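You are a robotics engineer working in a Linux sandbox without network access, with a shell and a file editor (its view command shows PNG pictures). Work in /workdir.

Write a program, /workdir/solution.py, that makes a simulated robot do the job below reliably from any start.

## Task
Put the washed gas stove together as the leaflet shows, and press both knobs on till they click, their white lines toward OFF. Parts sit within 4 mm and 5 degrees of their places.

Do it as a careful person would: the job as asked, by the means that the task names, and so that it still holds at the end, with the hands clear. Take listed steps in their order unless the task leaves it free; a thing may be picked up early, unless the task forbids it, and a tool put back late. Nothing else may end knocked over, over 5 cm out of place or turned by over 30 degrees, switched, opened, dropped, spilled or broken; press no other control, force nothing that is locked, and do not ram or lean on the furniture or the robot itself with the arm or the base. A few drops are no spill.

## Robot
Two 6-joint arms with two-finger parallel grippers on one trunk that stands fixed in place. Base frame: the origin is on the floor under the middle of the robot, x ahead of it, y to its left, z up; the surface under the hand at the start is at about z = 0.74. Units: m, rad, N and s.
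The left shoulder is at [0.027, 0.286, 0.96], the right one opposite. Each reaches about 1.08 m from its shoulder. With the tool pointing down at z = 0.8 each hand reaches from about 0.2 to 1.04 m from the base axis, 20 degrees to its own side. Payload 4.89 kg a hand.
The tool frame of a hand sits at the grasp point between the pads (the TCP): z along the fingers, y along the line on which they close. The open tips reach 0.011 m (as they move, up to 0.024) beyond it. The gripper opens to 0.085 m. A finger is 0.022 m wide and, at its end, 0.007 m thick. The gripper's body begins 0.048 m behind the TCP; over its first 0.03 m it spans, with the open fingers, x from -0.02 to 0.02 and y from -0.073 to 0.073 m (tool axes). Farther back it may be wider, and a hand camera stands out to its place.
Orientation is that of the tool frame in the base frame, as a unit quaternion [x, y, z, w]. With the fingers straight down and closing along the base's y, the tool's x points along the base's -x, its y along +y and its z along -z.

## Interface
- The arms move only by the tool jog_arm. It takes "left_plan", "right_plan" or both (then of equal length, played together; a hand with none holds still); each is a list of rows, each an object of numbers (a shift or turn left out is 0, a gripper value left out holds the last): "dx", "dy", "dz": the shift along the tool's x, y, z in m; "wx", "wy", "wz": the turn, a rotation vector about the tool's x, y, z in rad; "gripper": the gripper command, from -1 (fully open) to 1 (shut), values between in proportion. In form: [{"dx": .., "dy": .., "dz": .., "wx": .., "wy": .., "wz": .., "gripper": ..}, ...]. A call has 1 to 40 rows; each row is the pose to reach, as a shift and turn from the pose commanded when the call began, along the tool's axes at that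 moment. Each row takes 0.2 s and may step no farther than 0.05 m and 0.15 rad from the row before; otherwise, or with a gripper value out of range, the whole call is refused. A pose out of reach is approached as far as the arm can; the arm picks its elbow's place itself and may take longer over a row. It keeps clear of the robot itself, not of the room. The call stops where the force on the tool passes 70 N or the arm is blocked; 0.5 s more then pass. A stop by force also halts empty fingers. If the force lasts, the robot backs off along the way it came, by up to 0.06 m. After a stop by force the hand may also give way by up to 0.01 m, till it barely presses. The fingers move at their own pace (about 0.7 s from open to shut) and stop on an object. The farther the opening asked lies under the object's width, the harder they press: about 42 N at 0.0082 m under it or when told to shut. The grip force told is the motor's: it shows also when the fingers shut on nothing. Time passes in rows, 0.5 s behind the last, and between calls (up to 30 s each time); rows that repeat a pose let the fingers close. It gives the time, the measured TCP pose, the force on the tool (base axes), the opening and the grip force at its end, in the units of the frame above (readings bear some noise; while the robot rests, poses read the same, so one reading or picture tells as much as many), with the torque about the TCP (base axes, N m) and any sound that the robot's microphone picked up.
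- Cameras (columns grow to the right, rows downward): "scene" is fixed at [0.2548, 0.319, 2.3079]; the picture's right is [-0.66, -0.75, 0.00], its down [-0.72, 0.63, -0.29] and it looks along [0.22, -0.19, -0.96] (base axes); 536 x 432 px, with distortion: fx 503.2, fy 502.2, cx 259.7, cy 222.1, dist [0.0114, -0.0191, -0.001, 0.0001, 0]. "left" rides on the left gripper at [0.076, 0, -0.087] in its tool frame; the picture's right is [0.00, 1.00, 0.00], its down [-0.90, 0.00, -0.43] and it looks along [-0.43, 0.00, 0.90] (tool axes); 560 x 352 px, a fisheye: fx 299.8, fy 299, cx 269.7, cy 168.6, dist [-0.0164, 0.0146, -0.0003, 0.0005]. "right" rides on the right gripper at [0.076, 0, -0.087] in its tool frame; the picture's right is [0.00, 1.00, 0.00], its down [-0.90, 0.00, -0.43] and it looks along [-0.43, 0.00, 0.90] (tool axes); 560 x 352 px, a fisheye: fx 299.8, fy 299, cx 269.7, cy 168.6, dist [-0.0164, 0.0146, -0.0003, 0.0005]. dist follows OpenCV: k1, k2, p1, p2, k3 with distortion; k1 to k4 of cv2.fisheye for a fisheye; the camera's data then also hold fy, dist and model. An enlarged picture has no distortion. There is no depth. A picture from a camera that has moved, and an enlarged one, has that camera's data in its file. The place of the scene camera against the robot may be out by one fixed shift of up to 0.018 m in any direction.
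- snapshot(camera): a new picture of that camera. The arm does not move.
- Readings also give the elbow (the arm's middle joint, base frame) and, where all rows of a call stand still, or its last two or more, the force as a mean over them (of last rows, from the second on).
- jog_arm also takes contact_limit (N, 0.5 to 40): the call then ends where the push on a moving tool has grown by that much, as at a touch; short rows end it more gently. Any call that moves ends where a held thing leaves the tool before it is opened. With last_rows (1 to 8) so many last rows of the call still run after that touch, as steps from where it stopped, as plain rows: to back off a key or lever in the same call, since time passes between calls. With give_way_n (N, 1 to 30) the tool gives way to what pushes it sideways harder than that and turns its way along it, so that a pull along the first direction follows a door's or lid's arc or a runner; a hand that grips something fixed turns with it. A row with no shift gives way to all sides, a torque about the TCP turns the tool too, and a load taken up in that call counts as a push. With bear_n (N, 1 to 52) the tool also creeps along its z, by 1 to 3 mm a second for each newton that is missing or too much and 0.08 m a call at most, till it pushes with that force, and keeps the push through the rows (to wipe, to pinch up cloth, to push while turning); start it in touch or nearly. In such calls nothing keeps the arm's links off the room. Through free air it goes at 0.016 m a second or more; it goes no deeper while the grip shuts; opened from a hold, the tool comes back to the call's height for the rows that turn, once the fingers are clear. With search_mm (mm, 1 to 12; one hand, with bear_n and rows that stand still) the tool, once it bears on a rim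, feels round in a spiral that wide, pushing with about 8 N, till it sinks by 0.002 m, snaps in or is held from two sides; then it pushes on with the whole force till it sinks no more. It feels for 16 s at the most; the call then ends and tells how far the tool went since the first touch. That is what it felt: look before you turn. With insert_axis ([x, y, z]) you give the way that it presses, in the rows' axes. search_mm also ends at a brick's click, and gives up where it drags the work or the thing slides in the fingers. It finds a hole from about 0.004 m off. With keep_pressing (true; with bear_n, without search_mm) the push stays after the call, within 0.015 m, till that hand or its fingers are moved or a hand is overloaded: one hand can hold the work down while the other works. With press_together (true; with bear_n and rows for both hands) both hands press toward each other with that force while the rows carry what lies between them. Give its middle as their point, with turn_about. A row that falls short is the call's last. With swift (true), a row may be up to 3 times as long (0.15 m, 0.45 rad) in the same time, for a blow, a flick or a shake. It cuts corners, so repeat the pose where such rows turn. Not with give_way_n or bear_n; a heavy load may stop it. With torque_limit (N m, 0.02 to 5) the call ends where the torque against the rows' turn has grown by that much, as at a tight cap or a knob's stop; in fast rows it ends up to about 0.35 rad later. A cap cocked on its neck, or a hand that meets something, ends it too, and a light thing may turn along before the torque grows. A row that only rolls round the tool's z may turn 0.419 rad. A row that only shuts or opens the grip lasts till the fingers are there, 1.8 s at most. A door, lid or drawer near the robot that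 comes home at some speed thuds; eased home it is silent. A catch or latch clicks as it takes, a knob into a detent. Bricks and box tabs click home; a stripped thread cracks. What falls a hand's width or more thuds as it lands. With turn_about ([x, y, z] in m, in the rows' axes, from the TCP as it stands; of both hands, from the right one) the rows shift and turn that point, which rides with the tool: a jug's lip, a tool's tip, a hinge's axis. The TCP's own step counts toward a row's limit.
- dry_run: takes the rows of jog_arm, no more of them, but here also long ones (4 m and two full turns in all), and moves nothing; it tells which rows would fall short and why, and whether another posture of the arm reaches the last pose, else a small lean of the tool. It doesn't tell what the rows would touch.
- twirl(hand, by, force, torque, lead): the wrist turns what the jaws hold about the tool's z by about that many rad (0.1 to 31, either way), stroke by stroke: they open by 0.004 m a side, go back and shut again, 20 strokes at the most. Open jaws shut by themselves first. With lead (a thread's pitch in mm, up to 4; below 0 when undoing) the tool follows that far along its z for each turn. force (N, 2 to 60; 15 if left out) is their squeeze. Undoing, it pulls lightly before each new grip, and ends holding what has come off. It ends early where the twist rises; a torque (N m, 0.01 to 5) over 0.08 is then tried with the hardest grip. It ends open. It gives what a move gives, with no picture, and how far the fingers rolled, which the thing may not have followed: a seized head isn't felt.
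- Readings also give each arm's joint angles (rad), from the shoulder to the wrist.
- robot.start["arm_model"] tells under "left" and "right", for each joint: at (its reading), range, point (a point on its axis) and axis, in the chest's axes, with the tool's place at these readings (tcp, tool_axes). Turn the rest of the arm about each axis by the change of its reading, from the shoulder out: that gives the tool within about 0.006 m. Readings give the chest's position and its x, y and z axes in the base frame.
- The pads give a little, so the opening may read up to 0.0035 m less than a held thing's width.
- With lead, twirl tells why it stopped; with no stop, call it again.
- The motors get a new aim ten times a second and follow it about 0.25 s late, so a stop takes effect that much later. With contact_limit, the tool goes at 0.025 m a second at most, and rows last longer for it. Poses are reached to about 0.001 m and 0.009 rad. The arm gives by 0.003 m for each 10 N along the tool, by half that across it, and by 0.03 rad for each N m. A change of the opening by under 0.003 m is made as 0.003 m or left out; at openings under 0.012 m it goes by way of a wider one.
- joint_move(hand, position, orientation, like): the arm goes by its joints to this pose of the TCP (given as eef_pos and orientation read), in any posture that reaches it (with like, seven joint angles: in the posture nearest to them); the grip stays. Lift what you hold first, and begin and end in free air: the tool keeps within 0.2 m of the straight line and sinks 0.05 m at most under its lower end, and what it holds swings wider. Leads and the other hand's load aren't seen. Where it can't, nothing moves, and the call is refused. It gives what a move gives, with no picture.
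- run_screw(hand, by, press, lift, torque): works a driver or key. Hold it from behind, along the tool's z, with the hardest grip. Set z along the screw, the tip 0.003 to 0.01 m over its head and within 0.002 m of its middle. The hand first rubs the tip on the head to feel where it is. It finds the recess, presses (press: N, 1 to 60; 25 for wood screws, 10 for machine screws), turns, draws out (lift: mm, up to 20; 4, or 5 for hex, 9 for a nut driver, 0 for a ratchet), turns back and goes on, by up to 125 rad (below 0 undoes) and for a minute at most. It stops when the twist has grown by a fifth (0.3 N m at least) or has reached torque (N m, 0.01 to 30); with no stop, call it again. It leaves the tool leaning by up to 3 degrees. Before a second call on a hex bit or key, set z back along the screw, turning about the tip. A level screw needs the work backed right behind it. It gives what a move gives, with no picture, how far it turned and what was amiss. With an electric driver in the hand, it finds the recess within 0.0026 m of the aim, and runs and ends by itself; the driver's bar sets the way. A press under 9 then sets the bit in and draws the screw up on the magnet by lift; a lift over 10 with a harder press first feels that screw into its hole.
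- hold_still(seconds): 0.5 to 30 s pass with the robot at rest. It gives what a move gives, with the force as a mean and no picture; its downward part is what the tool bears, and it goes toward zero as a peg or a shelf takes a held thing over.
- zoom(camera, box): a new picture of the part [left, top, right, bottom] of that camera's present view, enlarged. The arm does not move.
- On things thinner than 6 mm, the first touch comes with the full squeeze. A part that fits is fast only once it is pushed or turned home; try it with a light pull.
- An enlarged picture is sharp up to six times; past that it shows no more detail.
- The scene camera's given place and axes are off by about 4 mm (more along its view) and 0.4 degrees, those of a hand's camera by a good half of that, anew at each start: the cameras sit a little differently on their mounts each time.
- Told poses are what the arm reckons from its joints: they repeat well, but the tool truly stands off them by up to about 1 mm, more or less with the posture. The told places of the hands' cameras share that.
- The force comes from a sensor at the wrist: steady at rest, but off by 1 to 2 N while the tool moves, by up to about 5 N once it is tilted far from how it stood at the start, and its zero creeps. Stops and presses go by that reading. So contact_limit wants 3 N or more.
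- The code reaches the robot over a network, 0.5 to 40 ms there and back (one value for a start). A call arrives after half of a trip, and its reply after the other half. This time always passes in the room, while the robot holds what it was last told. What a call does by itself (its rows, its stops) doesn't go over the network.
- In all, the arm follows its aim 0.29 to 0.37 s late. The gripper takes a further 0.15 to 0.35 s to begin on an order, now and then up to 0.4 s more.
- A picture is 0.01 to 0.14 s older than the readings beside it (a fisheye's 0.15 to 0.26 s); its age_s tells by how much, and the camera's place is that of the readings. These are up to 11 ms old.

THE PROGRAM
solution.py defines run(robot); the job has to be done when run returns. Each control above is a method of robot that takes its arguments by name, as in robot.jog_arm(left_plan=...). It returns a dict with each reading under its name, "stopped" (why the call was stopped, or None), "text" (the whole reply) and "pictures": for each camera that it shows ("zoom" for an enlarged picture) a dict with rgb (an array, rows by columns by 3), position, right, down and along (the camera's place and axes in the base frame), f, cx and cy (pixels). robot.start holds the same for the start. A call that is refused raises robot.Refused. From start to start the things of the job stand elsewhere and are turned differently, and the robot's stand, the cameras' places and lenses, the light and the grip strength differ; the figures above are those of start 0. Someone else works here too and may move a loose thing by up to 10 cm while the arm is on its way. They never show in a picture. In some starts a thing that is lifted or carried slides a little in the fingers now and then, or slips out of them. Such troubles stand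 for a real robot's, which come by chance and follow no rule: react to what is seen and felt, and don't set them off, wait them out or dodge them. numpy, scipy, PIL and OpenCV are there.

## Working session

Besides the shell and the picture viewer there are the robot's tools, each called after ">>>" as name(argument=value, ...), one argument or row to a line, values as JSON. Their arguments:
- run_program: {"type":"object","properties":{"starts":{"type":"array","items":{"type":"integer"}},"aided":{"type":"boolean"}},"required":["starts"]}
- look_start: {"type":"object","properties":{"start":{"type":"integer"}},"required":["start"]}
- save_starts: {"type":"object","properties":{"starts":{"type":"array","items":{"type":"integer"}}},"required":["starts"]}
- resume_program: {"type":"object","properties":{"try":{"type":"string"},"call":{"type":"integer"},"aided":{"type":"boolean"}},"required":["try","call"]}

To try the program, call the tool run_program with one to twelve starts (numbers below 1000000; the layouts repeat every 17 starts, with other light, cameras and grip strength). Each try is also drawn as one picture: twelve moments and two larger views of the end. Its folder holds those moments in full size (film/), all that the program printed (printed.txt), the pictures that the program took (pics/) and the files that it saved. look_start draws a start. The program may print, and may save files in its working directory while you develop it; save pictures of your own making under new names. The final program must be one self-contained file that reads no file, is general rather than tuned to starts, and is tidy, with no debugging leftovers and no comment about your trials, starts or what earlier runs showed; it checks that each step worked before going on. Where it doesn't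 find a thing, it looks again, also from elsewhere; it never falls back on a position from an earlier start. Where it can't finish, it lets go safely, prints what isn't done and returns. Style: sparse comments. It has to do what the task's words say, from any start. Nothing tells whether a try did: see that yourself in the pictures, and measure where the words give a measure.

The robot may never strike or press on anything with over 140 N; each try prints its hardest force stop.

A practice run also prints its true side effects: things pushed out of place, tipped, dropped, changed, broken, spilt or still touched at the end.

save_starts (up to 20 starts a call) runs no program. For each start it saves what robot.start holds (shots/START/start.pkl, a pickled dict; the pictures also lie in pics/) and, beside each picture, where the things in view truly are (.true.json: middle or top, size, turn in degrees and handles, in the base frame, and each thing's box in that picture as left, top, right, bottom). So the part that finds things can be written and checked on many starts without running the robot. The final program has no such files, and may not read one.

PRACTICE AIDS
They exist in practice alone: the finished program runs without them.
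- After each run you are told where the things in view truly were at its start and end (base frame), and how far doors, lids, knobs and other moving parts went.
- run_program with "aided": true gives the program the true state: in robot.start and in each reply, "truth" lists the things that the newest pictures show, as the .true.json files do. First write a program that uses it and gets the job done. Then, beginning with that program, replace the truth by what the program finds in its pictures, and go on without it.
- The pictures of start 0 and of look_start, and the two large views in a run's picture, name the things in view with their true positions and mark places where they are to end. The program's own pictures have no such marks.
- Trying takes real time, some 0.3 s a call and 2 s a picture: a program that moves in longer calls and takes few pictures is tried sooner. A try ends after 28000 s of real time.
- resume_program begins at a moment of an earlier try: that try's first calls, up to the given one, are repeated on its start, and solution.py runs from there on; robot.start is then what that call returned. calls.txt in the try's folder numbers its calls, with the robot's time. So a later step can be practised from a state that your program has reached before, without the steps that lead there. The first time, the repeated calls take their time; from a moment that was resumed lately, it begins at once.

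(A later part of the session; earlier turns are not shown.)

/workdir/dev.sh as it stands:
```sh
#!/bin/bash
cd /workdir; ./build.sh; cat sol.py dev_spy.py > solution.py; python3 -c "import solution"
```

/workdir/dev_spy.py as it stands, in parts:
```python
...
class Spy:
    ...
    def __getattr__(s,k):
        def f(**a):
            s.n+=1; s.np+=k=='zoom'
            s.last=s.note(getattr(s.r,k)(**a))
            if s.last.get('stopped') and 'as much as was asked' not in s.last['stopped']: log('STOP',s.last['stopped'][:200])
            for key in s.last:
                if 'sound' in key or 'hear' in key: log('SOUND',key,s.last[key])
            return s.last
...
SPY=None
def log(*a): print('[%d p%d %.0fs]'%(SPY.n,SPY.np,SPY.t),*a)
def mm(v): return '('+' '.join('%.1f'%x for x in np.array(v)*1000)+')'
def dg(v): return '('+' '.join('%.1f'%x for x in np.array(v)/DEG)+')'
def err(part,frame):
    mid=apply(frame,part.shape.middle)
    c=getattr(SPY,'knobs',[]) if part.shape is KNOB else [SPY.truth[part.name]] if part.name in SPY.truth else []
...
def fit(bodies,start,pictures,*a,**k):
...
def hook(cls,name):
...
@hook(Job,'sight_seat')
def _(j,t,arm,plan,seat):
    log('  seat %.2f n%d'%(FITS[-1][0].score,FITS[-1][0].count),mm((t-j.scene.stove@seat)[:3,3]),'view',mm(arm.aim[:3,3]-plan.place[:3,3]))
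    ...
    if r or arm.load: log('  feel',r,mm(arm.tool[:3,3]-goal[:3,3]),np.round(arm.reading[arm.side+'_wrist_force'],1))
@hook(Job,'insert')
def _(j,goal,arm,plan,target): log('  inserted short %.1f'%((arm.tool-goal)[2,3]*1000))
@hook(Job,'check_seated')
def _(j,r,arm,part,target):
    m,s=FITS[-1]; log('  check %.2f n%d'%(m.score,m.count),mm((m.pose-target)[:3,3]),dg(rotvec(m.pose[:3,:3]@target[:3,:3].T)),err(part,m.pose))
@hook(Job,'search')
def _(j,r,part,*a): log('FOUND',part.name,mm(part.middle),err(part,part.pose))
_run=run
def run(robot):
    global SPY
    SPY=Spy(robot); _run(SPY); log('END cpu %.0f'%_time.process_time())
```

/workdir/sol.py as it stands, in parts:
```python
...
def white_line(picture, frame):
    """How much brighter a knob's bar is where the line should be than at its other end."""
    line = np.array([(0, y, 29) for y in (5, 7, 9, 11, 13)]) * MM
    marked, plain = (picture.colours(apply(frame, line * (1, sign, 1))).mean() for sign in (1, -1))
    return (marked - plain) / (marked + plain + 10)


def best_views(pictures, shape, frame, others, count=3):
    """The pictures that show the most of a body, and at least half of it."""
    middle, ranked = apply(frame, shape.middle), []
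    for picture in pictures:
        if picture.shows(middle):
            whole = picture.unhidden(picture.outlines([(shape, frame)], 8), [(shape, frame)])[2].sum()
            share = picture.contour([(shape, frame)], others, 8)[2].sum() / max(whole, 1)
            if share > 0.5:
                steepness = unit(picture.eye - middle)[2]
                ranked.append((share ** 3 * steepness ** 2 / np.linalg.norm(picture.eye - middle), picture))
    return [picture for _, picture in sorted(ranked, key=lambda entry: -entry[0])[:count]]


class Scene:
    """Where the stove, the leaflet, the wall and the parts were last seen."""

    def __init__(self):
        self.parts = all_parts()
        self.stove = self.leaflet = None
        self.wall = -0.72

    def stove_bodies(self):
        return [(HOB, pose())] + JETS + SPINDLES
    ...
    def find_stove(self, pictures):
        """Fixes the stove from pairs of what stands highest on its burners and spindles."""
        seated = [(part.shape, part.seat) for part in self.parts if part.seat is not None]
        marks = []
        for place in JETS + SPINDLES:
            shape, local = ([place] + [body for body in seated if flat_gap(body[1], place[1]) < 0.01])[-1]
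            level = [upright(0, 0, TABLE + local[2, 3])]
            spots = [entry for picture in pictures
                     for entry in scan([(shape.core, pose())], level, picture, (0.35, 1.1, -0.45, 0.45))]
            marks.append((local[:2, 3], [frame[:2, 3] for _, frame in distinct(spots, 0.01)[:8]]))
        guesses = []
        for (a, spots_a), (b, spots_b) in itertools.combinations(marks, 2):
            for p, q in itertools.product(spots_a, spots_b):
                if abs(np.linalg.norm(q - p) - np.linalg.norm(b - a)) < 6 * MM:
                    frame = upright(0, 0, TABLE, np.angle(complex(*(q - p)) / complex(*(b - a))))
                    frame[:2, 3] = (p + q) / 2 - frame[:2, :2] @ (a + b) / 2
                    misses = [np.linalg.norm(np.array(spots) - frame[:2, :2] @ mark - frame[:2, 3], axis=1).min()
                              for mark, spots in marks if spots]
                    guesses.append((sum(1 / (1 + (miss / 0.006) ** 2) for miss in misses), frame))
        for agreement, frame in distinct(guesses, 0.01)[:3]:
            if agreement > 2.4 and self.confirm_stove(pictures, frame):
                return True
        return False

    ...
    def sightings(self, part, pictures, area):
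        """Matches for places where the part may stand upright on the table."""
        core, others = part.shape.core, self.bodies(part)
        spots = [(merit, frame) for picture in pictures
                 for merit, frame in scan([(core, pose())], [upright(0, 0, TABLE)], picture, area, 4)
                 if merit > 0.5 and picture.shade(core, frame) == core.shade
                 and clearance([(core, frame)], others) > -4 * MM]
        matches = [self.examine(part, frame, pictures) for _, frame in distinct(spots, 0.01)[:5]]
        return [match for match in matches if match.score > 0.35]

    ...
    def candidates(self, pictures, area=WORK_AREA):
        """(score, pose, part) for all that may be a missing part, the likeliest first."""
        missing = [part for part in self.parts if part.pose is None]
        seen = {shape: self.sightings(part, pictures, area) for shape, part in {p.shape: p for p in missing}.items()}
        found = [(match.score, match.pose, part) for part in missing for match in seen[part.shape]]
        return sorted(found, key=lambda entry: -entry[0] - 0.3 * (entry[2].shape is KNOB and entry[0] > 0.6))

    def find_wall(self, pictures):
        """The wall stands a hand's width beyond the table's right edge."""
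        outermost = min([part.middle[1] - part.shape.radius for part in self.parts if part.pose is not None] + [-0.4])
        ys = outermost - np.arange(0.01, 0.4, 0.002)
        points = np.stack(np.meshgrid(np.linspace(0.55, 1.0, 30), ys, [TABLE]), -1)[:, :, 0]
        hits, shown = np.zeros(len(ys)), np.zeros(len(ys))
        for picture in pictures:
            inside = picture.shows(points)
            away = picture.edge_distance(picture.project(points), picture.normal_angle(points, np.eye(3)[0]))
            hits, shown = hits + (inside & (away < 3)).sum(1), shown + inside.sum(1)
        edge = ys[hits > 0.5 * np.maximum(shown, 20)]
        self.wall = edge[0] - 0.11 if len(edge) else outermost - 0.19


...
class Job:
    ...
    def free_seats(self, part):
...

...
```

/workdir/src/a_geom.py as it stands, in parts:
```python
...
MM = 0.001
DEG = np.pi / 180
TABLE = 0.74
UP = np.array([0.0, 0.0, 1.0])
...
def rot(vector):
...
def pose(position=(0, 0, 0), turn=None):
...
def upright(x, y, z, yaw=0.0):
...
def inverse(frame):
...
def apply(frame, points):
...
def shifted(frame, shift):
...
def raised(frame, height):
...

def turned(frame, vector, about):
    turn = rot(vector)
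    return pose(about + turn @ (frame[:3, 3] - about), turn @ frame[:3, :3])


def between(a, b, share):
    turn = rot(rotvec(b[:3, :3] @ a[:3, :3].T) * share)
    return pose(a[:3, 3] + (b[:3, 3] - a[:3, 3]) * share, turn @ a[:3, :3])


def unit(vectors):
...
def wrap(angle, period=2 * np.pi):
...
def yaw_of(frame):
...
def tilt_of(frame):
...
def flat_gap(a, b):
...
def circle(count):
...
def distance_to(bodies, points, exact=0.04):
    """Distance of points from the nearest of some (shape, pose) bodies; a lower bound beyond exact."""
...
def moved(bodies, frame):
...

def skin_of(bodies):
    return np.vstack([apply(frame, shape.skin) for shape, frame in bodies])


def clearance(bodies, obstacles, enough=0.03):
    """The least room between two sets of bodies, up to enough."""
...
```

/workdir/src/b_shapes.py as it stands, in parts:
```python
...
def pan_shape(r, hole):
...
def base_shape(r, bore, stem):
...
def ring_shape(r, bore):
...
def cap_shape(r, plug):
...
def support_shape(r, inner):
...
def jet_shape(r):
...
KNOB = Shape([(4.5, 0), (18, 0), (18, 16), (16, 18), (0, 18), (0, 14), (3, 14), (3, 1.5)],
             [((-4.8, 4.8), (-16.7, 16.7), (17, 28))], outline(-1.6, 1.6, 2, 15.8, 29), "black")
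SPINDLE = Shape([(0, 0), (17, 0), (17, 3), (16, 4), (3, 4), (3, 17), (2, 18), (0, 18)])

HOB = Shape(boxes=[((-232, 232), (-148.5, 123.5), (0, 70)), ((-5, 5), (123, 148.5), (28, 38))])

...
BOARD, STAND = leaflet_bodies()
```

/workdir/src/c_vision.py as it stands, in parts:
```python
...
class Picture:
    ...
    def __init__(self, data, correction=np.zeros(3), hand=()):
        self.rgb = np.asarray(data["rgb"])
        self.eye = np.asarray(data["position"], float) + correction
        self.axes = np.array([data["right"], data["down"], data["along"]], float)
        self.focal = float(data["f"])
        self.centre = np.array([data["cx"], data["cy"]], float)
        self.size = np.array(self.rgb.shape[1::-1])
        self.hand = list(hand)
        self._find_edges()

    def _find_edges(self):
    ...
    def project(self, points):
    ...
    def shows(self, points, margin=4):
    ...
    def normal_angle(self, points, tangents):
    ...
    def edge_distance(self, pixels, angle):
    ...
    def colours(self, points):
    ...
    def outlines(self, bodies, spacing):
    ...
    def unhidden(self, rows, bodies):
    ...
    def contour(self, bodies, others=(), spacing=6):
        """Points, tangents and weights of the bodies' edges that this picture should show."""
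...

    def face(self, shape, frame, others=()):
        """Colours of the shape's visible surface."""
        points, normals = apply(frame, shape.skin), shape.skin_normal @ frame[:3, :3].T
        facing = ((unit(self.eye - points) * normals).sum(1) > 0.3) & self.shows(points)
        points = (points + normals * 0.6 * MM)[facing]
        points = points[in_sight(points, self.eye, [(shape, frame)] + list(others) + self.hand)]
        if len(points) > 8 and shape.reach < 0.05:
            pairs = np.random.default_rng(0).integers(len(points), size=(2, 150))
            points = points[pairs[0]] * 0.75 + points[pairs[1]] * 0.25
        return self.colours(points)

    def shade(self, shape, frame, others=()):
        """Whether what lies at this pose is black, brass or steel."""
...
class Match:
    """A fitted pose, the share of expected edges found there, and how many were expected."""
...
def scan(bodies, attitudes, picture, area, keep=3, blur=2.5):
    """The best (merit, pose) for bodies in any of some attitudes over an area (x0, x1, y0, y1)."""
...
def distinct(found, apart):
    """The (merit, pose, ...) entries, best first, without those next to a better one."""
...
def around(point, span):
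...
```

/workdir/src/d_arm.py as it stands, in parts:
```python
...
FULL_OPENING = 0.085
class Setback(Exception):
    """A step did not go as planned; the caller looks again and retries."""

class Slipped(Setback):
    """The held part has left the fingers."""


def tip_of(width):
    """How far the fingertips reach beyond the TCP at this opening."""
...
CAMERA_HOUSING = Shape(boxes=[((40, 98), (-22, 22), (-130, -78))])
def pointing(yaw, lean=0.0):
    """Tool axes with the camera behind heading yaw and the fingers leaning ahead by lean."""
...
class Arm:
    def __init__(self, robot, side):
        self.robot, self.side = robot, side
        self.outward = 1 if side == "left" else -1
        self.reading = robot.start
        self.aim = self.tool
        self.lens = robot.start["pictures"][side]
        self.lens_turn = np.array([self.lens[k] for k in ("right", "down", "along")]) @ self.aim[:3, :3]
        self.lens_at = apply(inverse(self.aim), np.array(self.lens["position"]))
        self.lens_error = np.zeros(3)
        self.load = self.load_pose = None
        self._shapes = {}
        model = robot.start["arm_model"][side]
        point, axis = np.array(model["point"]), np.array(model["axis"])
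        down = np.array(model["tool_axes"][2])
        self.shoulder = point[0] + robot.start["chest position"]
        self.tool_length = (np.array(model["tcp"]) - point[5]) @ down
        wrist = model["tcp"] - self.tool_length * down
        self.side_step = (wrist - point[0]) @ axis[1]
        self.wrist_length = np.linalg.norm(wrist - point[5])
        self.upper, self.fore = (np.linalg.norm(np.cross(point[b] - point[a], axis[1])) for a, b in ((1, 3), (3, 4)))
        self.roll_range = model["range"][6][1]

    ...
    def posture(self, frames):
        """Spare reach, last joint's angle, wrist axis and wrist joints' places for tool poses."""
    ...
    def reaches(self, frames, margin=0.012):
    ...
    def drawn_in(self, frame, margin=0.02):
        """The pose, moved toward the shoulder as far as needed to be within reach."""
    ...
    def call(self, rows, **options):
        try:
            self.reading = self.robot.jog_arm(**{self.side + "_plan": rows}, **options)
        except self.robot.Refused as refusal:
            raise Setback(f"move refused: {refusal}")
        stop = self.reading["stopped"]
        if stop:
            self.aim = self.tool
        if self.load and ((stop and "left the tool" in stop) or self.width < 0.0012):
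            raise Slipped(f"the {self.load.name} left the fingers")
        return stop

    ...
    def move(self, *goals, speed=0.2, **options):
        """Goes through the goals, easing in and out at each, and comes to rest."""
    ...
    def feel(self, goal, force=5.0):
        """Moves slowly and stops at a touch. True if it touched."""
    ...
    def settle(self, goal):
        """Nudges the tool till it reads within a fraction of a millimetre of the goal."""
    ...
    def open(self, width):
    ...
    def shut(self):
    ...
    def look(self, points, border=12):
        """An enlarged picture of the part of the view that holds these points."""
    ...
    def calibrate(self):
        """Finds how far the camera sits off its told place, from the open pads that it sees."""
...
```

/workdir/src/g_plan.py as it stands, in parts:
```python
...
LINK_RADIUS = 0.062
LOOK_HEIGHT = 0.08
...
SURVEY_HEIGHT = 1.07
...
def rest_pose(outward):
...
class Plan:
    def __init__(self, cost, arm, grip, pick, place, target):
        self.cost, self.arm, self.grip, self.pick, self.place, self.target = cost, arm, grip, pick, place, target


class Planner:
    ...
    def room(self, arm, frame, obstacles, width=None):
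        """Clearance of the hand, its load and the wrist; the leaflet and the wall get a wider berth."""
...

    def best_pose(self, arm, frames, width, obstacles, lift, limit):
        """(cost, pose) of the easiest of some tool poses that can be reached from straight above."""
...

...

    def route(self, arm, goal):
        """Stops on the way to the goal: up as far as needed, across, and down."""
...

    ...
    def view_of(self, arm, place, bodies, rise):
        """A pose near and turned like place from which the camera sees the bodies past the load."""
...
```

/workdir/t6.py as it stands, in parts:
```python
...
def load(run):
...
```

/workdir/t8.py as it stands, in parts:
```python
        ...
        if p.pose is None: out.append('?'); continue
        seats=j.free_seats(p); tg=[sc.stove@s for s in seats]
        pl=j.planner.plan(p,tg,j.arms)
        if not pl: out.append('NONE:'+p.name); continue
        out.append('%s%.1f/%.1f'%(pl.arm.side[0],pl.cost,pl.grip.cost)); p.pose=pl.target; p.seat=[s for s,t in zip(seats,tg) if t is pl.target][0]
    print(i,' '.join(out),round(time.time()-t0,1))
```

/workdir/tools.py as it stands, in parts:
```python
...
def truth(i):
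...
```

```bash
cd /workdir && python3 - <<'E'
s=open('src/b_shapes.py').read()
s=s.replace("(17, 0), (17, 3), (16, 4), (3, 4), (3, 17)","(17, 0), (17, 1), (16, 2), (3, 2), (3, 17)").replace("(-148.5, 123.5), (0, 70))","(-148.5, 123.5), (0, 68))")
open('src/b_shapes.py','w').write(s)
s=open('src/a_geom.py').read()
s=s.replace('''def skin_of(bodies):''','''def resting(shape, turn, level=TABLE):
    """The shape turned so, with its middle over the origin and its lowest point at level."""
    return pose(np.r_[-(turn @ shape.middle)[:2], level - (shape.skin @ turn[2]).min()], turn)


def skin_of(bodies):''')
s=s.replace('''def between(a''','''def spins(count):
    return np.array([upright(0, 0, 0, k * 2 * np.pi / count) for k in range(count)])


def between(a''')
s=s.replace('''def turned(frame''','''def backed(tool, length):
    return shifted(tool, -tool[:3, 2] * length)


def turned(frame''')
open('src/a_geom.py','w').write(s)
s=open('src/d_arm.py').read()
s=s.replace('''        self.load = self.load_pose = None
        self._shapes''','''        self.load = self.load_pose = None
        self.sounds = ""
        self._shapes''')
s=s.replace('''        stop = self.reading["stopped"]
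''','''        self.sounds += str(self.reading.get("heard", ""))
        stop = self.reading["stopped"]
''')
s=s.replace('''            raise Slipped(f"the {self.load.name} left the fingers")
''','''            part, self.load = self.load, None
            part.pose = self.tool @ self.load_pose
            raise Setback(f"the {part.name} slipped out of the fingers")
''')
s=s.replace('''class Slipped(Setback):
    """The held part has left the fingers."""


''','')
s=s.replace('''        self.load = self.load_pose = None
        if abs(width''','''        self.load = None
        if abs(width''')
open('src/d_arm.py','w').write(s)
E
cat > src/e_parts.py <<'E'


# ---------------------------------------------------------------- parts

class Grip:
    """A tool pose in a part's frame: the pads on the point at (mm), the tips depth past it but above floor."""

    def __init__(self, at, width, opening, depth, floor=None, yaw=0, lean=0, bank=0, aside=0, cost=0.0):
        turn = rot(UP * yaw * DEG) @ rot((bank * DEG, 0, 0)) @ pointing(0, lean * DEG)
        if floor is not None:
            depth = min(depth, (at[2] - floor - 11 * abs(np.sin(lean * DEG))) / np.cos(lean * DEG))
        self.width, self.opening = width * MM, opening * MM
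        self.frame = pose(np.array(at) * MM + turn @ (aside * MM, 0, depth * MM - tip_of(self.width)), turn)
        self.cost = cost + abs(lean) / 10


class Part:
    """A loose part. seats are its possible poses on the stove, turns its symmetry.

    It sinks by depth (mm) into its seat and may be let go of slack above it. grips are for
    fitting it, side_grips for standing it up again.
    """

    def __init__(self, name, shape, seats, turns, depth, slack, grips, side_grips):
        self.name, self.shape, self.seats, self.grips, self.side_grips = name, shape, seats, grips, side_grips
        self.spins, self.round = spins(turns), shape.core is shape
        self.side_spins = spins(4 if turns == 4 else 24)
        self.depth, self.slack = depth * MM, slack * MM
        self.pose = self.seat = None

    @property
    def body(self):
        return self.shape, self.pose

    @property
    def middle(self):
        return apply(self.pose, self.shape.middle)


LEANS = (0, 8, 16, 24)
EITHER_LEAN = LEANS + (-8, -16)
JETS = [(jet_shape(r), pose(np.array([x, 18, 68]) * MM)) for x, r in ((-117.5, 11), (117.5, 8))]
SPINDLES = [(SPINDLE, pose(np.array([x, -111, 68]) * MM)) for x in (-53, 53)]


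def seat_on(body, height):
    return raised(body[1], height * MM - body[1][2, 3])


def from_all_sides(at, width, depth, yaws=(0,)):
    return [Grip(at, width, width + 14, depth, yaw=yaw, lean=lean, aside=aside, cost=abs(aside) / 5)
            for yaw in yaws for lean in range(-176, 177, 8) for aside in (0, 6, -6)]


def burner_parts(size, jet, pan, hole, r, bore, stem, throat, cap, support, inner):
    def across(radius, z, depth, floor):
        return ([Grip((0, 0, z), 2 * radius, 2 * radius + 14, depth, floor, lean=lean) for lean in LEANS],
                from_all_sides((0, 0, z), 2 * radius, 4))

    wall = [Grip((0, side * (pan - 2), 10), 3, 16, 5.5, 3.5, lean=lean, bank=-11 * side)
            for side in (1, -1) for lean in LEANS[:2]]
    bar, post = (inner + 12) / np.sqrt(2), (support - 1) / np.sqrt(2)
    bars = [Grip((bar, bar, 57), 4.7, 20, 8, 46, yaw, lean, cost=cost)
            for yaw, cost in ((45, 0), (225, 0.8)) for lean in EITHER_LEAN]
    kinds = [("drip pan", pan_shape(pan, hole), 68, 24, 18, 3, wall, []),
             ("burner base", base_shape(r, bore, stem), 72, 24, 14, 8, *across(r, 20, 9, 8)),
             ("flame ring", ring_shape(r, throat), 91, 24, 7, 4, *across(r, 11.5, 4, 5)),
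             ("burner cap", cap_shape(cap, throat - 0.5), 102, 24, 7, 4.5, *across(cap, 10, 4.3, 3.5)),
             ("pan support", support_shape(support, inner), 68, 4, 16, 3, bars,
              from_all_sides((post, post, 32), 4.7, 8, (45, 225)))]
    return [Part(f"{size} {name}", shape, [seat_on(jet, z)], *rest) for name, shape, z, *rest in kinds]


def knob_parts():
    grips = [Grip((0, 0, 23.5), 9.6, 24, 5, 18.5, yaw, lean) for yaw in (90, 270) for lean in EITHER_LEAN]
    grips += [Grip((0, 0, 10), 36, 50, 6, 3, yaw, lean, cost=1.5) for yaw in range(0, 360, 30) for lean in LEANS]
    seats, side_grips = [seat_on(spindle, 70) for spindle in SPINDLES], from_all_sides((0, 0, 9), 36, 6)
    return [Part(name, KNOB, seats, 1, 16, 13, grips, side_grips) for name in ("first knob", "second knob")]


def all_parts():
    """The parts in the leaflet's order."""
    large = burner_parts("large", JETS[0], 68, 20, 30, 11.5, 20, 15, 26, 75.5, 34.4)
    small = burner_parts("small", JETS[1], 56, 17, 23, 8.5, 17, 8, 19, 63.5, 27.4)
    return [part for pair in zip(large, small) for part in pair] + knob_parts()
E
cat > src/f_scene.py <<'E'


# ---------------------------------------------------------------- scene

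WORK_AREA = (0.33, 1.2, -0.9, 0.9)
SURE, LIKELY = 0.6, 0.45


def white_line(picture, frame):
    """How much brighter a knob's bar is where the line should be than at its other end."""
    line = np.array([(0, y, 29) for y in (5, 7, 9, 11, 13)]) * MM
    marked, plain = (picture.colours(apply(frame, line * (1, sign, 1))).mean() for sign in (1, -1))
    return (marked - plain) / (marked + plain + 10)


def best_views(pictures, shape, frame, others, count=3):
    """The pictures that show the most of a body, and at least half of it."""
    middle, ranked = apply(frame, shape.middle), []
    for picture in pictures:
        if picture.shows(middle):
            whole = picture.unhidden(picture.outlines([(shape, frame)], 8), [(shape, frame)])[2].sum()
            share = picture.contour([(shape, frame)], others, 8)[2].sum() / max(whole, 1)
            if share > 0.5:
                steepness = unit(picture.eye - middle)[2]
                ranked.append((share ** 3 * steepness ** 2 / np.linalg.norm(picture.eye - middle), picture))
    return [picture for _, picture in sorted(ranked, key=lambda entry: -entry[0])[:count]]


def best_spin(shape, frame, picture, span):
    if shape.core is shape:
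        return frame
    found = scan([(shape, pose())], frame @ spins(60)[:30], picture, around(apply(frame, shape.middle), span), 1)
    return found[0][1] if found else frame


def stands_on_table(frame):
    return tilt_of(frame) < 4 * DEG and abs(frame[2, 3] - TABLE) < 3 * MM


class Scene:
    """Where the stove, the leaflet, the wall and the parts were last seen."""

    def __init__(self):
        self.parts = all_parts()
        self.stove = self.leaflet = None
        self.wall = -0.72
        self.spots = []

    def stove_bodies(self):
        """The stove and what is fitted to it, in its own frame."""
        fitted = [(part.shape, part.seat) for part in self.parts if part.seat is not None]
        return [(HOB, pose())] + JETS + SPINDLES + fitted

    def stack_at(self, seat):
        return [body for body in self.stove_bodies()[1:] if flat_gap(body[1], seat) < 0.01]

    def bodies(self, without=None):
        bodies = [part.body for part in self.parts if part.pose is not None and part is not without]
        if self.stove is not None:
            bodies += moved([(HOB, pose())] + JETS + SPINDLES, self.stove)
        if self.leaflet is not None:
            bodies += moved([BOARD, STAND], self.leaflet)
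        return bodies

    def find_leaflet(self, picture):
        headings = [upright(0, 0, TABLE, yaw * DEG) for yaw in range(-126, -53, 4)]
        matches = [fit([BOARD], frame, [picture], (15, 15, 0, 0, 0, 3), self.bodies())
                   for _, frame in scan([BOARD], headings, picture, (0.8, 1.3, -0.45, 0.45), blur=3.5)]
        matches = [match for match in matches if match.score > 0.5 and match.count > 60]
        if matches:
            self.leaflet = max(matches, key=lambda match: match.score).pose
        return bool(matches)

    def find_wall(self, pictures):
        """The wall stands a hand's width beyond the table's right edge."""
        outermost = min([part.middle[1] - part.shape.radius for part in self.parts if part.pose is not None] + [-0.4])
        ys = outermost - np.arange(0.01, 0.4, 0.002)
        points = np.stack(np.meshgrid(np.linspace(0.55, 1.0, 30), ys, [TABLE]), -1)[:, :, 0]
        hits, shown = np.zeros(len(ys)), np.zeros(len(ys))
        for picture in pictures:
            inside = picture.shows(points)
            away = picture.edge_distance(picture.project(points), picture.normal_angle(points, np.eye(3)[0]))
            hits, shown = hits + (inside & (away < 3)).sum(1), shown + inside.sum(1)
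        edge = ys[hits > 0.5 * np.maximum(shown, 20)]
        self.wall = edge[0] - 0.11 if len(edge) else outermost - 0.19

    def find_stove(self, pictures):
        """Fixes the stove from pairs of what stands highest on its burners and spindles."""
        marks = []
        for _, place in JETS + SPINDLES:
            shape, local = self.stack_at(place)[:5][-1]
            level = [upright(0, 0, TABLE + local[2, 3])]
            spots = [entry for picture in pictures
                     for entry in scan([(shape.core, pose())], level, picture, (0.35, 1.1, -0.45, 0.45))]
            marks.append((local[:2, 3], [frame[:2, 3] for _, frame in distinct(spots, 0.01)[:8]]))
        guesses = []
        for (a, spots_a), (b, spots_b) in itertools.combinations(marks, 2):
            for p, q in itertools.product(spots_a, spots_b):
                if abs(np.linalg.norm(q - p) - np.linalg.norm(b - a)) < 6 * MM:
                    frame = upright(0, 0, TABLE, np.angle(complex(*(q - p)) / complex(*(b - a))))
                    frame[:2, 3] = (p + q) / 2 - frame[:2, :2] @ (a + b) / 2
                    misses = [np.linalg.norm(np.array(spots) - frame[:2, :2] @ mark - frame[:2, 3], axis=1).min()
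                              for mark, spots in marks if spots]
                    guesses.append((sum(1 / (1 + (miss / 0.006) ** 2) for miss in misses), frame))
        return any(agreement > 2.4 and self.fit_stove(pictures, frame)
                   for agreement, frame in distinct(guesses, 0.01)[:3])

    def fit_stove(self, pictures, frame):
        bodies = self.stove_bodies()
        marks = apply(frame, np.array([local[:3, 3] for _, local in JETS + SPINDLES]))
        views = sorted((picture for picture in pictures if picture.shows(marks).any()),
                       key=lambda picture: np.linalg.norm(picture.eye[:2] - frame[:2, 3] + (0.1, 0)))[:4]
        match = fit(bodies[1:], frame, views, (3, 3, 0, 0, 0, 1), moved(bodies[:1], frame))
        if match.score > 0.35:
            self.stove = match.pose
            for part in self.parts:
                if part.seat is not None:
                    part.pose = self.stove @ part.seat
        return match.score > 0.35

    def vet(self, part, match, picture):
        """Turns a knob's pose toward its white line and marks down a match of the wrong colour."""
        others = self.bodies(part)
        if part.shape is KNOB and match.pose[:3, 2] @ unit(picture.eye - match.pose[:3, 3]) > 0.5:
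            if white_line(picture, match.pose) < 0:
                match.pose = match.pose @ upright(0, 0, 0, np.pi)
                again = fit([(KNOB, pose())], match.pose, [picture], (1, 1, 0, 0, 0, 2), others, match.pose[:3, :3],
                            tries=200)
                match.pose, match.score = again.pose, again.score
            if white_line(picture, match.pose) < 0.1:
                match.score *= 0.6
        if picture.shade(part.shape, match.pose, others) != part.shape.shade:
            match.score *= 0.5
        return match

    def examine(self, part, frame, pictures, span=3):
        """Fits a part near this pose in the pictures that show it best."""
        others, matches = self.bodies(part), []
        loose = 0 if stands_on_table(frame) else 3
        spread = span, span, loose, loose, loose, 0 if part.round else 4
        for picture in best_views(pictures, part.shape, frame, others):
            start = best_spin(part.shape, frame, picture, span * MM)
            match = fit([(part.shape, pose())], start, [picture], spread, others, frame[:3, :3], tries=1000)
            matches.append(self.vet(part, match, picture))
        if not matches:
            return Match(frame)
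        best = max(matches, key=lambda match: match.score)
        return Match(best.pose, (best.score + np.mean([match.score for match in matches])) / 2, best.count)

    def has_room_for(self, part, frame):
        middle = apply(frame, part.shape.middle)
        twins = [other for other in self.parts if other.pose is not None and other is not part
                 and 0.7 < other.shape.reach / part.shape.reach < 1.4]
        return (all(np.linalg.norm(other.middle - middle) > 0.008 for other in twins)
                and clearance([(part.shape, frame)], self.bodies(part)) > -4 * MM)

    def standing(self, part, pictures, area):
        """Matches for places where the part may stand upright on the table."""
        core = part.shape.core
        spots = [(merit, frame) for picture in pictures
                 for merit, frame in scan([(core, pose())], [upright(0, 0, TABLE)], picture, area, 4)
                 if merit > 0.5 and picture.shade(core, frame) == core.shade and self.has_room_for(part, frame)]
        return [self.examine(part, frame, pictures) for _, frame in distinct(spots, 0.01)[:5]]

    def fallen(self, part, pictures, area):
        """Matches for a part that lies in any attitude on the table or the stove."""
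        core, matches = part.shape.core, []
        levels = [TABLE]
        if distance_to([(HOB, self.stove)], np.array([[np.mean(area[:2]), np.mean(area[2:]), TABLE]]), 1) < area[1] - area[0]:
            levels += [TABLE + 0.07, TABLE + 0.1]
        for tilt in np.array([0, 180, 20, 45, 68, 90, 112, 135, 160]) * DEG:
            turns = spins(max(round(16 * np.sin(tilt)), 1))[:, :3, :3] @ rot((tilt, 0, 0))
            spots = []
            for picture, level in itertools.product(pictures, levels):
                lying = [resting(part.shape, turn, level) for turn in turns]
                spots += [(merit, frame, picture) for merit, frame in scan([(core, pose())], lying, picture, area, 3, 3)
                          if merit > 0.45 and picture.shade(core, frame, self.bodies(part)) == core.shade
                          and not self.explains(part, frame, picture)]
            matches += [self.triangulate(part, frame, picture, pictures) for _, frame, picture in distinct(spots, 0.008)[:3]]
        return matches

    def explains(self, part, frame, picture):
        """Whether a sighting's edges are mostly those of things already known."""
        known = picture.known_edges(self.bodies(part))
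        points = picture.project(picture.contour([(part.shape.core, frame)])[0])
        return len(points) < 8 or np.mean(known.query(points)[0] < 5) > 0.6

    def triangulate(self, part, frame, picture, pictures):
        shape, others = part.shape, self.bodies(part)
        sight = unit(apply(frame, shape.middle) - picture.eye)
        across = unit(np.cross(sight, picture.axes[1]))
        axes = np.c_[across, np.cross(sight, across), sight]
        frame = fit([(shape.core, pose())], frame, [picture], (2, 2, 14, 10, 10, 10), others, axes, 3).pose
        frame = best_spin(shape, frame, picture, 2 * MM)
        views = best_views(pictures, shape, frame, others) or [picture]
        match = fit([(shape, pose())], frame, views, (2, 2, 7, 5, 5, 5), others, axes, 3)
        match = self.vet(part, match, views[0])
        if stands_on_table(match.pose):
            match.pose = upright(*match.pose[:2, 3], TABLE, yaw_of(match.pose))
        body = [(shape, match.pose)]
        if abs(min(clearance(body, others), skin_of(body)[:, 2].min() - TABLE)) > 5 * MM or len(views) < 2:
            match.score *= 0.8
        return match

    def candidates(self, finder, pictures, area=WORK_AREA):
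        """(score, pose, part) for all that may be a missing part, the likeliest first."""
        missing = [part for part in self.parts if part.pose is None]
        seen = {shape: finder(part, pictures, area) for shape, part in {p.shape: p for p in missing}.items()}
        found = [(match.score, match.pose, part) for part in missing for match in seen[part.shape] if match.score > 0.35]
        return sorted(found, key=lambda entry: -entry[0] - 0.3 * (entry[2].shape is KNOB and entry[0] > SURE))

    def forget_moved(self, pictures):
        """Drops the places of loose parts that the pictures no longer show there."""
        for part in self.parts:
            if part.pose is not None and part.seat is None:
                match = self.examine(part, part.pose, pictures)
                if match.count and match.score < 0.35:
                    part.pose = None
E
python3 - <<'E'
s=open('/workdir/src/c_vision.py').read()
s=s.replace('''    def face(self''','''    def known_edges(self, bodies):
        if self._known[0] != len(bodies):
            pixels = self.project(self.contour(bodies, spacing=4)[0])
            self._known = len(bodies), cKDTree(np.vstack([pixels, np.full(2, 1e5)]))
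        return self._known[1]

    def face(self''')
s=s.replace('''        self.hand = list(hand)
''','''        self.hand = list(hand)
        self._known = None, None
''')
open('/workdir/src/c_vision.py','w').write(s)
s=open('/workdir/src/g_plan.py').read()
old=s[s.index("    def best_pose("):s.index("    def route(")]
new='''    def best_pose(self, arm, frames, width, obstacles, limit=50, slack=None):
        """(cost, pose) of the easiest of some tool poses.

        They are entered along the fingers or, with slack, from above and at least that near.
        """
        spare, roll, _, joints = arm.posture(frames)
        away = -frames[:, :3, 2] if slack is None else np.tile(UP, (len(frames), 1))
        before = frames.copy()
        before[:, :3, 3] += away * 0.045
        costs = 0.4 * np.abs(roll) + 20 * np.maximum(0.05 - spare, 0)
        costs += 20 * np.maximum(self.scene.wall + LINK_RADIUS + 0.04 - joints[..., 1].min(1), 0)
        costs += 4 * np.maximum(-arm.outward * frames[:, 1, 3] - 0.1, 0)
        hand = skin_of(arm.bodies(pose(), width)[:2])
        lowest = (frames[:, 2, :3] @ hand.T).min(1) + frames[:, 2, 3]
        costs[~(arm.reaches(frames) & arm.reaches(before) & (lowest > TABLE + 0.8 * MM))] = np.inf
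        best = limit, None
        for k in np.argsort(costs):
            if costs[k] >= best[0]:
                break
            low = self.room(arm, raised(frames[k], slack or 0), obstacles, width)
            if low > 0.8 * MM:
                high = min(self.room(arm, shifted(frames[k], away[k] * z), obstacles, width) for z in (0.015, 0.035, 0.06))
                cost = costs[k] + 200 * max(0.012 - high, 0) + (200 * max(0.005 - low, 0) if slack is None else 0)
                if high > 2 * MM and cost < best[0]:
                    best = cost, frames[k]
        return best

    def fitting(self, part, seats, arms):
        """The easiest way to take a part from where it lies to one of the seats."""
        obstacles, best = self.scene.bodies(part), None
        for grip, arm in itertools.product(sorted(part.grips, key=lambda grip: grip.cost), arms):
            limit = (best.cost if best else 50) - grip.cost
            cost, pick = self.best_pose(arm, part.pose @ part.spins @ grip.frame, grip.opening, obstacles, limit)
            for seat in seats if pick is not None else ():
                more, place = self.best_pose(arm, self.scene.stove @ seat @ part.spins @ grip.frame, grip.opening,
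                                             obstacles, limit - cost, min(part.slack, 4 * MM))
                if place is not None:
                    total = grip.cost + cost + more + flat_gap(pick, place)
                    if not best or total < best.cost:
                        best = Plan(total, arm, grip, pick, place, seat)
        return best

    def least_tilt(self, arm, part, hold, width):
        """The most upright way to lay down a part held at hold: (tilt, tool pose over the origin)."""
        axis = unit(hold[:3, 1] * (1, 1, 0))
        axis = axis * (1 if np.cross(axis, hold[:3, 2])[2] < 0 else -1)
        hand = skin_of([(arm.shape(width), pose()), (CAMERA_HOUSING, pose())])
        for tilt in np.arange(0, 130, 5) * DEG:
            tool = resting(part.shape, rot(axis * tilt)) @ hold
            wrist = backed(tool, arm.tool_length)[2, 3]
            if (hand @ tool[2, :3]).min() + tool[2, 3] > TABLE + 1.5 * MM and wrist > TABLE + LINK_RADIUS + 0.02:
                return tilt, tool
        return np.pi, None

    def laying(self, arm, part, tool, width):
        """A tool pose turned from tool that lays the part on a free spot of the table."""
        obstacles = self.scene.bodies(part)
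        spots = [(min(distance_to(obstacles, spot[None] + UP * 0.01, 0.2)[0] - part.shape.reach, 0.06)
                  - 0.3 * rank, spot) for rank, spot in self.scene.spots if spot[1] * arm.outward > 0]
        options = [self.best_pose(arm, pose(spot * (1, 1, 0)) @ spins(24) @ tool, width, obstacles, slack=0.0)
                   + (merit,) for merit, spot in sorted(spots, key=lambda entry: -entry[0])[:8]]
        options = [(cost - 40 * merit, frame) for cost, frame, merit in options if frame is not None]
        return min(options, key=lambda option: option[0])[1] if options else None

    def righting(self, part, arms):
        """A way to take up a fallen part and lay it down more upright."""
        obstacles, tilts = self.scene.bodies(part), []
        for grip in part.side_grips + part.grips:
            tilt, tool = self.least_tilt(arms[0], part, grip.frame, grip.opening)
            if tilt < max(tilt_of(part.pose) - 20 * DEG, 0.01):
                tilts.append((tilt / DEG / 4 + grip.cost, grip, tool))
        for cost, grip, tool in sorted(tilts, key=lambda entry: entry[0]):
            for arm in sorted(arms, key=lambda arm: -arm.outward * part.middle[1]):
                turns = part.spins if grip in part.grips else part.side_spins
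                frames = part.pose @ turns @ grip.frame
                frames = frames[np.abs(frames[:, 2, 1]) < max(np.abs(frames[:, 2, 1]).min() + 0.1, 0.25)]
                pick = self.best_pose(arm, frames, grip.opening, obstacles)[1]
                place = None if pick is None else self.laying(arm, part, tool, grip.opening)
                if place is not None:
                    return Plan(cost, arm, grip, pick, place, None)
        return None

'''
s=s.replace(old,new)
s=s.replace("pick, place, target):","pick, place, seat):").replace("self.place, self.target = cost, arm, grip, pick, place, target","self.place, self.seat = cost, arm, grip, pick, place, seat")
open('/workdir/src/g_plan.py','w').write(s)
E
cat > src/h_job.py <<'E'


# ---------------------------------------------------------------- job

TRIES_PER_PART = 9


class Job:
    def __init__(self, robot):
        self.left, self.right = self.arms = Arm(robot, "left"), Arm(robot, "right")
        self.scene = Scene()
        self.planner = Planner(self.scene)
        self.active = None

    # moving

    def go(self, arm, goal):
        if self.active not in (None, arm):
            self.go(self.active, rest_pose(self.active.outward))
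        self.active = arm
        arm.move(*self.planner.route(arm, goal), speed=0.15 if arm.load else 0.22)

    def withdraw(self, arm, length=LOOK_HEIGHT):
        way = unit(UP - arm.aim[:3, 2])
        arm.move(arm.drawn_in(shifted(arm.aim, way * length), 0.011), speed=0.1)

    def look_at(self, arm, bodies, border=0.012):
        points = skin_of(bodies)[::3]
        return arm.look(np.vstack([points + shift * border for shift in circle(4)]), 2)

    def overlook(self, point, distance, slant=0.0, side=0.0):
        """Brings a camera to look at a point from above, from behind by slant and from the side by side."""
        arm = self.left if point[1] > -0.02 else self.right
        heading = np.arctan2(*(point - arm.shoulder)[1::-1])
        for lean, more in itertools.product((0, 15, 30), (0, 0.05, 0.1, 0.16)):
            turn = pointing(heading, lean * DEG)
            sight = turn @ unit(np.array([-0.15 - slant, side * arm.outward, 1]))
            frame = pose(point - sight * (distance + more) - turn @ arm.lens_at, turn)
            if arm.reaches(frame) and self.planner.room(arm, frame, self.scene.bodies()) > 0.015:
                break
        self.go(arm, arm.drawn_in(frame))
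        return arm

    # finding

    def begin(self):
        for arm in self.arms:
            arm.open(FULL_OPENING)
            arm.move(raised(arm.aim, max(SURVEY_HEIGHT - arm.aim[2, 3], 0)), rest_pose(arm.outward))
        for arm, ahead in itertools.product(self.arms, (0.06, 0.16, 0.26)):
            if not arm.lens_error.any():
                self.go(arm, shifted(rest_pose(arm.outward), (ahead, 0, 0)))
                arm.calibrate()
        pictures = self.survey()
        if not self.scene.find_stove(pictures):
            pictures += self.survey(-0.06)
            if not self.scene.find_stove(pictures):
                raise Setback("the stove was not found")
        for y in (0, -0.1, 0.15):
            self.go(self.left, pose((0.58, y, SURVEY_HEIGHT), pointing(0, 45 * DEG)))
            corners = [(x, y + side, z) for x, z in ((0.83, TABLE), (1.1, 1.05)) for side in (-0.36, 0.36)]
            if self.scene.find_leaflet(self.left.look(corners)):
                break
        self.adopt(self.scene.candidates(self.scene.standing, pictures))
        self.scene.find_wall(pictures)
        for outward in (1, -1):
            places = [part.pose[:3, 3] for part in self.scene.parts if part.pose is not None and part.pose[1, 3] * outward > 0]
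            self.scene.spots += [(np.linalg.norm((a + b) / 2 - np.mean(places, 0)), (a + b) / 2)
                                 for a, b in itertools.combinations_with_replacement(places, 2)]

    def survey(self, offset=0.0):
        pictures = []
        for arm, y, xs in ((self.right, -0.42, (0.56, 0.72, 0.88)), (self.left, 0.42, (0.56, 0.72, 0.88)),
                           (self.left, 0, (0.76, 0.56))):
            for x in xs:
                self.go(arm, arm.drawn_in(pose((x + offset, y - offset * np.sign(y), SURVEY_HEIGHT), pointing(0))))
                arm.open(FULL_OPENING)
                below = arm.aim[:3, 3] * (1, 1, 0) + UP * TABLE
                pictures += [arm.look([below + (dx, side * dy, 0) for dx in (-0.12, 0.2) for dy in (-0.06, 0.33)], 4)
                             for side in (1, -1)]
        return pictures

    def inspect(self, part, frame):
        """Fits a part in two close pictures from different sides."""
        pictures = []
        for slant, side in ((0, 0), (0.4, -0.3)):
            arm = self.overlook(apply(frame, part.shape.middle), 0.14 + 1.3 * part.shape.reach, slant, side)
            pictures.append(self.look_at(arm, [(part.shape, frame)], 0.02))
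        return self.scene.triangulate(part, frame, pictures[0], pictures)

    def adopt(self, candidates):
        """Takes sure sightings of standing parts as they are and looks at others from close by."""
        for sure in (True, False):
            for score, frame, part in candidates:
                if (sure == (score > SURE and stands_on_table(frame)) and part.pose is None
                        and self.scene.has_room_for(part, frame)):
                    match = Match(frame, score) if sure else self.inspect(part, frame)
                    if match.score > LIKELY and self.scene.has_room_for(part, match.pose):
                        part.pose = match.pose

    def search(self, part):
        """Looks for a part round its last place, then all over the table."""
        scene = self.scene
        if part.pose is not None:
            near, part.pose = part.middle * (1, 1, 0) + UP * (TABLE + 0.03), None
            pictures = []
            for slant, side in ((0, 0), (0.25, -0.3)):
                arm = self.overlook(near, 0.33, slant, side)
                arm.open(FULL_OPENING)
                pictures.append(arm.look(near + circle(8) * (0.11 + part.shape.reach)))
            scene.forget_moved(pictures)
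            for finder in (scene.standing, scene.fallen):
                self.adopt(scene.candidates(finder, pictures, around(near, 0.16)))
        for offset in (0, -0.06):
            if part.pose is None:
                pictures = self.survey(offset)
                if not scene.fit_stove(pictures, scene.stove):
                    scene.find_stove(pictures)
                scene.forget_moved(pictures)
                for finder in (scene.standing, scene.fallen):
                    self.adopt(scene.candidates(finder, pictures))
        if part.pose is None:
            raise Setback(f"the {part.name} was not found")

    # handling

    def plan_for(self, part, arms):
        taken = [other.seat for other in self.scene.parts]
        seats = [seat for seat in part.seats if not any(seat is other for other in taken)]
        plan = self.planner.fitting(part, seats, arms) if tilt_of(part.pose) < 40 * DEG else None
        plan = plan or self.planner.righting(part, arms)
        if not plan:
            raise Setback(f"no grip on the {part.name}")
        return plan

    def pick_up(self, part):
        plan = self.plan_for(part, self.arms)
        arm = plan.arm
        if stands_on_table(part.pose):
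            self.go(arm, arm.drawn_in(backed(plan.pick, LOOK_HEIGHT)))
            arm.open(plan.grip.opening)
            match = self.scene.examine(part, part.pose, [self.look_at(arm, [part.body])], 4)
            if match.score < LIKELY:
                raise Setback(f"the {part.name} is not where it was")
            part.pose = match.pose
            plan = self.plan_for(part, [arm])
        before = backed(plan.pick, 0.045)
        self.go(arm, before)
        arm.open(plan.grip.opening)
        arm.settle(before)
        if arm.feel(plan.pick):
            raise Setback(f"touched something on the way to the {part.name}")
        arm.shut()
        if arm.width < 1.2 * MM or abs(arm.width - plan.grip.width) > 4.5 * MM:
            arm.open(plan.grip.opening)
            raise Setback(f"missed the {part.name}")
        arm.load, arm.load_pose = part, inverse(arm.tool) @ part.pose
        return plan

    def measure_load(self, arm):
        part, tool = arm.load, arm.tool
        picture = self.look_at(arm, [(part.shape, tool @ arm.load_pose)], 0.008)
        best = Match(None)
        for spread in ((2, 1.5, 2, 2, 3, 2), (6, 2, 6, 4, 10, 4), (10, 2, 10, 6, 25, 8)):
            match = fit([(part.shape, pose())], tool @ arm.load_pose, [picture], spread, axes=tool[:3, :3],
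                        rounds=3, tries=3000)
            best = match if match.score > best.score + 0.03 else best
            if best.score > SURE:
                break
        if best.score < 0.4:
            raise Setback(f"the {part.name} is not seen in the fingers")
        arm.load_pose = inverse(tool) @ best.pose

    def sight_seat(self, arm, plan):
        """The seat's pose as this hand's camera sees it."""
        part, stove = arm.load, self.scene.stove
        stack = self.scene.stack_at(plan.seat)
        mates = [stack[0]] if len(stack) < 3 else [stack[-1], stack[-2]] if part.round else [stack[1], stack[-2]]
        self.go(arm, self.planner.view_of(arm, plan.place, moved(mates[:1], stove), part.depth + 0.02))
        picture = self.look_at(arm, moved(mates[:1], stove))
        for mate in mates:
            others = [body for body in stack if body is not mate]
            match = fit([mate], stove, [picture], (3, 3, 0, 0, 0, 0), moved(others, stove) + arm.bodies(arm.tool)[2:])
            if match.score > LIKELY and match.count > 30:
                return match.pose @ plan.seat
        self.doubt_stove = True
        raise Setback(f"the seat of the {part.name} is not seen")

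    def levelled(self, arm, target):
        """The tool pose that puts the load on the target with the least turning."""
        part, held = arm.load, arm.aim @ arm.load_pose
        if part.round:
            turn = unit(np.cross(held[:3, 2], UP)) * tilt_of(held)
            target = pose(target[:3, 3], rot(turn) @ held[:3, :3])
        else:
            target = max(target @ part.spins, key=lambda frame: np.sum(frame[:3, :3] * held[:3, :3]))
        return target @ inverse(arm.load_pose)

    def insert(self, arm, plan, target):
        part = arm.load
        obstacles, clear = self.scene.bodies(part), part.depth + 0.007
        self.go(arm, raised(shifted(plan.place, (target - self.scene.stove @ plan.seat)[:3, 3]), clear))
        for shift in np.vstack([np.zeros((2, 3)), circle(4) * 2 * MM]):
            self.measure_load(arm)
            goal = shifted(self.levelled(arm, target), shift)
            stops = [z for z in np.arange(-1.5 * MM, part.slack, 0.5 * MM)
                     if clearance(arm.bodies(raised(goal, z), plan.grip.opening)[:2], obstacles) > 0.3 * MM]
            if not stops or not arm.reaches(np.array([goal, raised(goal, clear)]), 0.005).all():
                raise Setback(f"the {part.name} sits badly in the fingers")
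            arm.settle(raised(goal, clear))
            if not arm.feel(raised(goal, stops[0]), 4.0) or arm.tool[2, 3] - goal[2, 3] < part.slack:
                return
            arm.move(raised(goal, clear), speed=0.05)
        raise Setback(f"the {part.name} does not go in")

    def press(self, arm):
        """Bears down harder and harder till the knob clicks."""
        down = [float(v) for v in -arm.aim[2, :3]]
        for force in (14, 26, 38, 52):
            if "snap" in arm.sounds or "click" in arm.sounds:
                break
            arm.call([{}] * 8, bear_n=force, insert_axis=down)
            arm.aim = arm.tool
        return "snap" in arm.sounds or "click" in arm.sounds

    def is_seated(self, part, match, target):
        off = inverse(target) @ match.pose
        return (match.score > LIKELY and np.hypot(*off[:2, 3]) < 2.8 * MM and abs(off[2, 3]) < 1.8 * MM
                and tilt_of(off) < 2.5 * DEG
                and (part.round or abs(wrap(yaw_of(off), 2 * np.pi / len(part.spins))) < 3.5 * DEG))

    def check_seated(self, arm, part, target):
        picture = self.look_at(arm, [(part.shape, target)])
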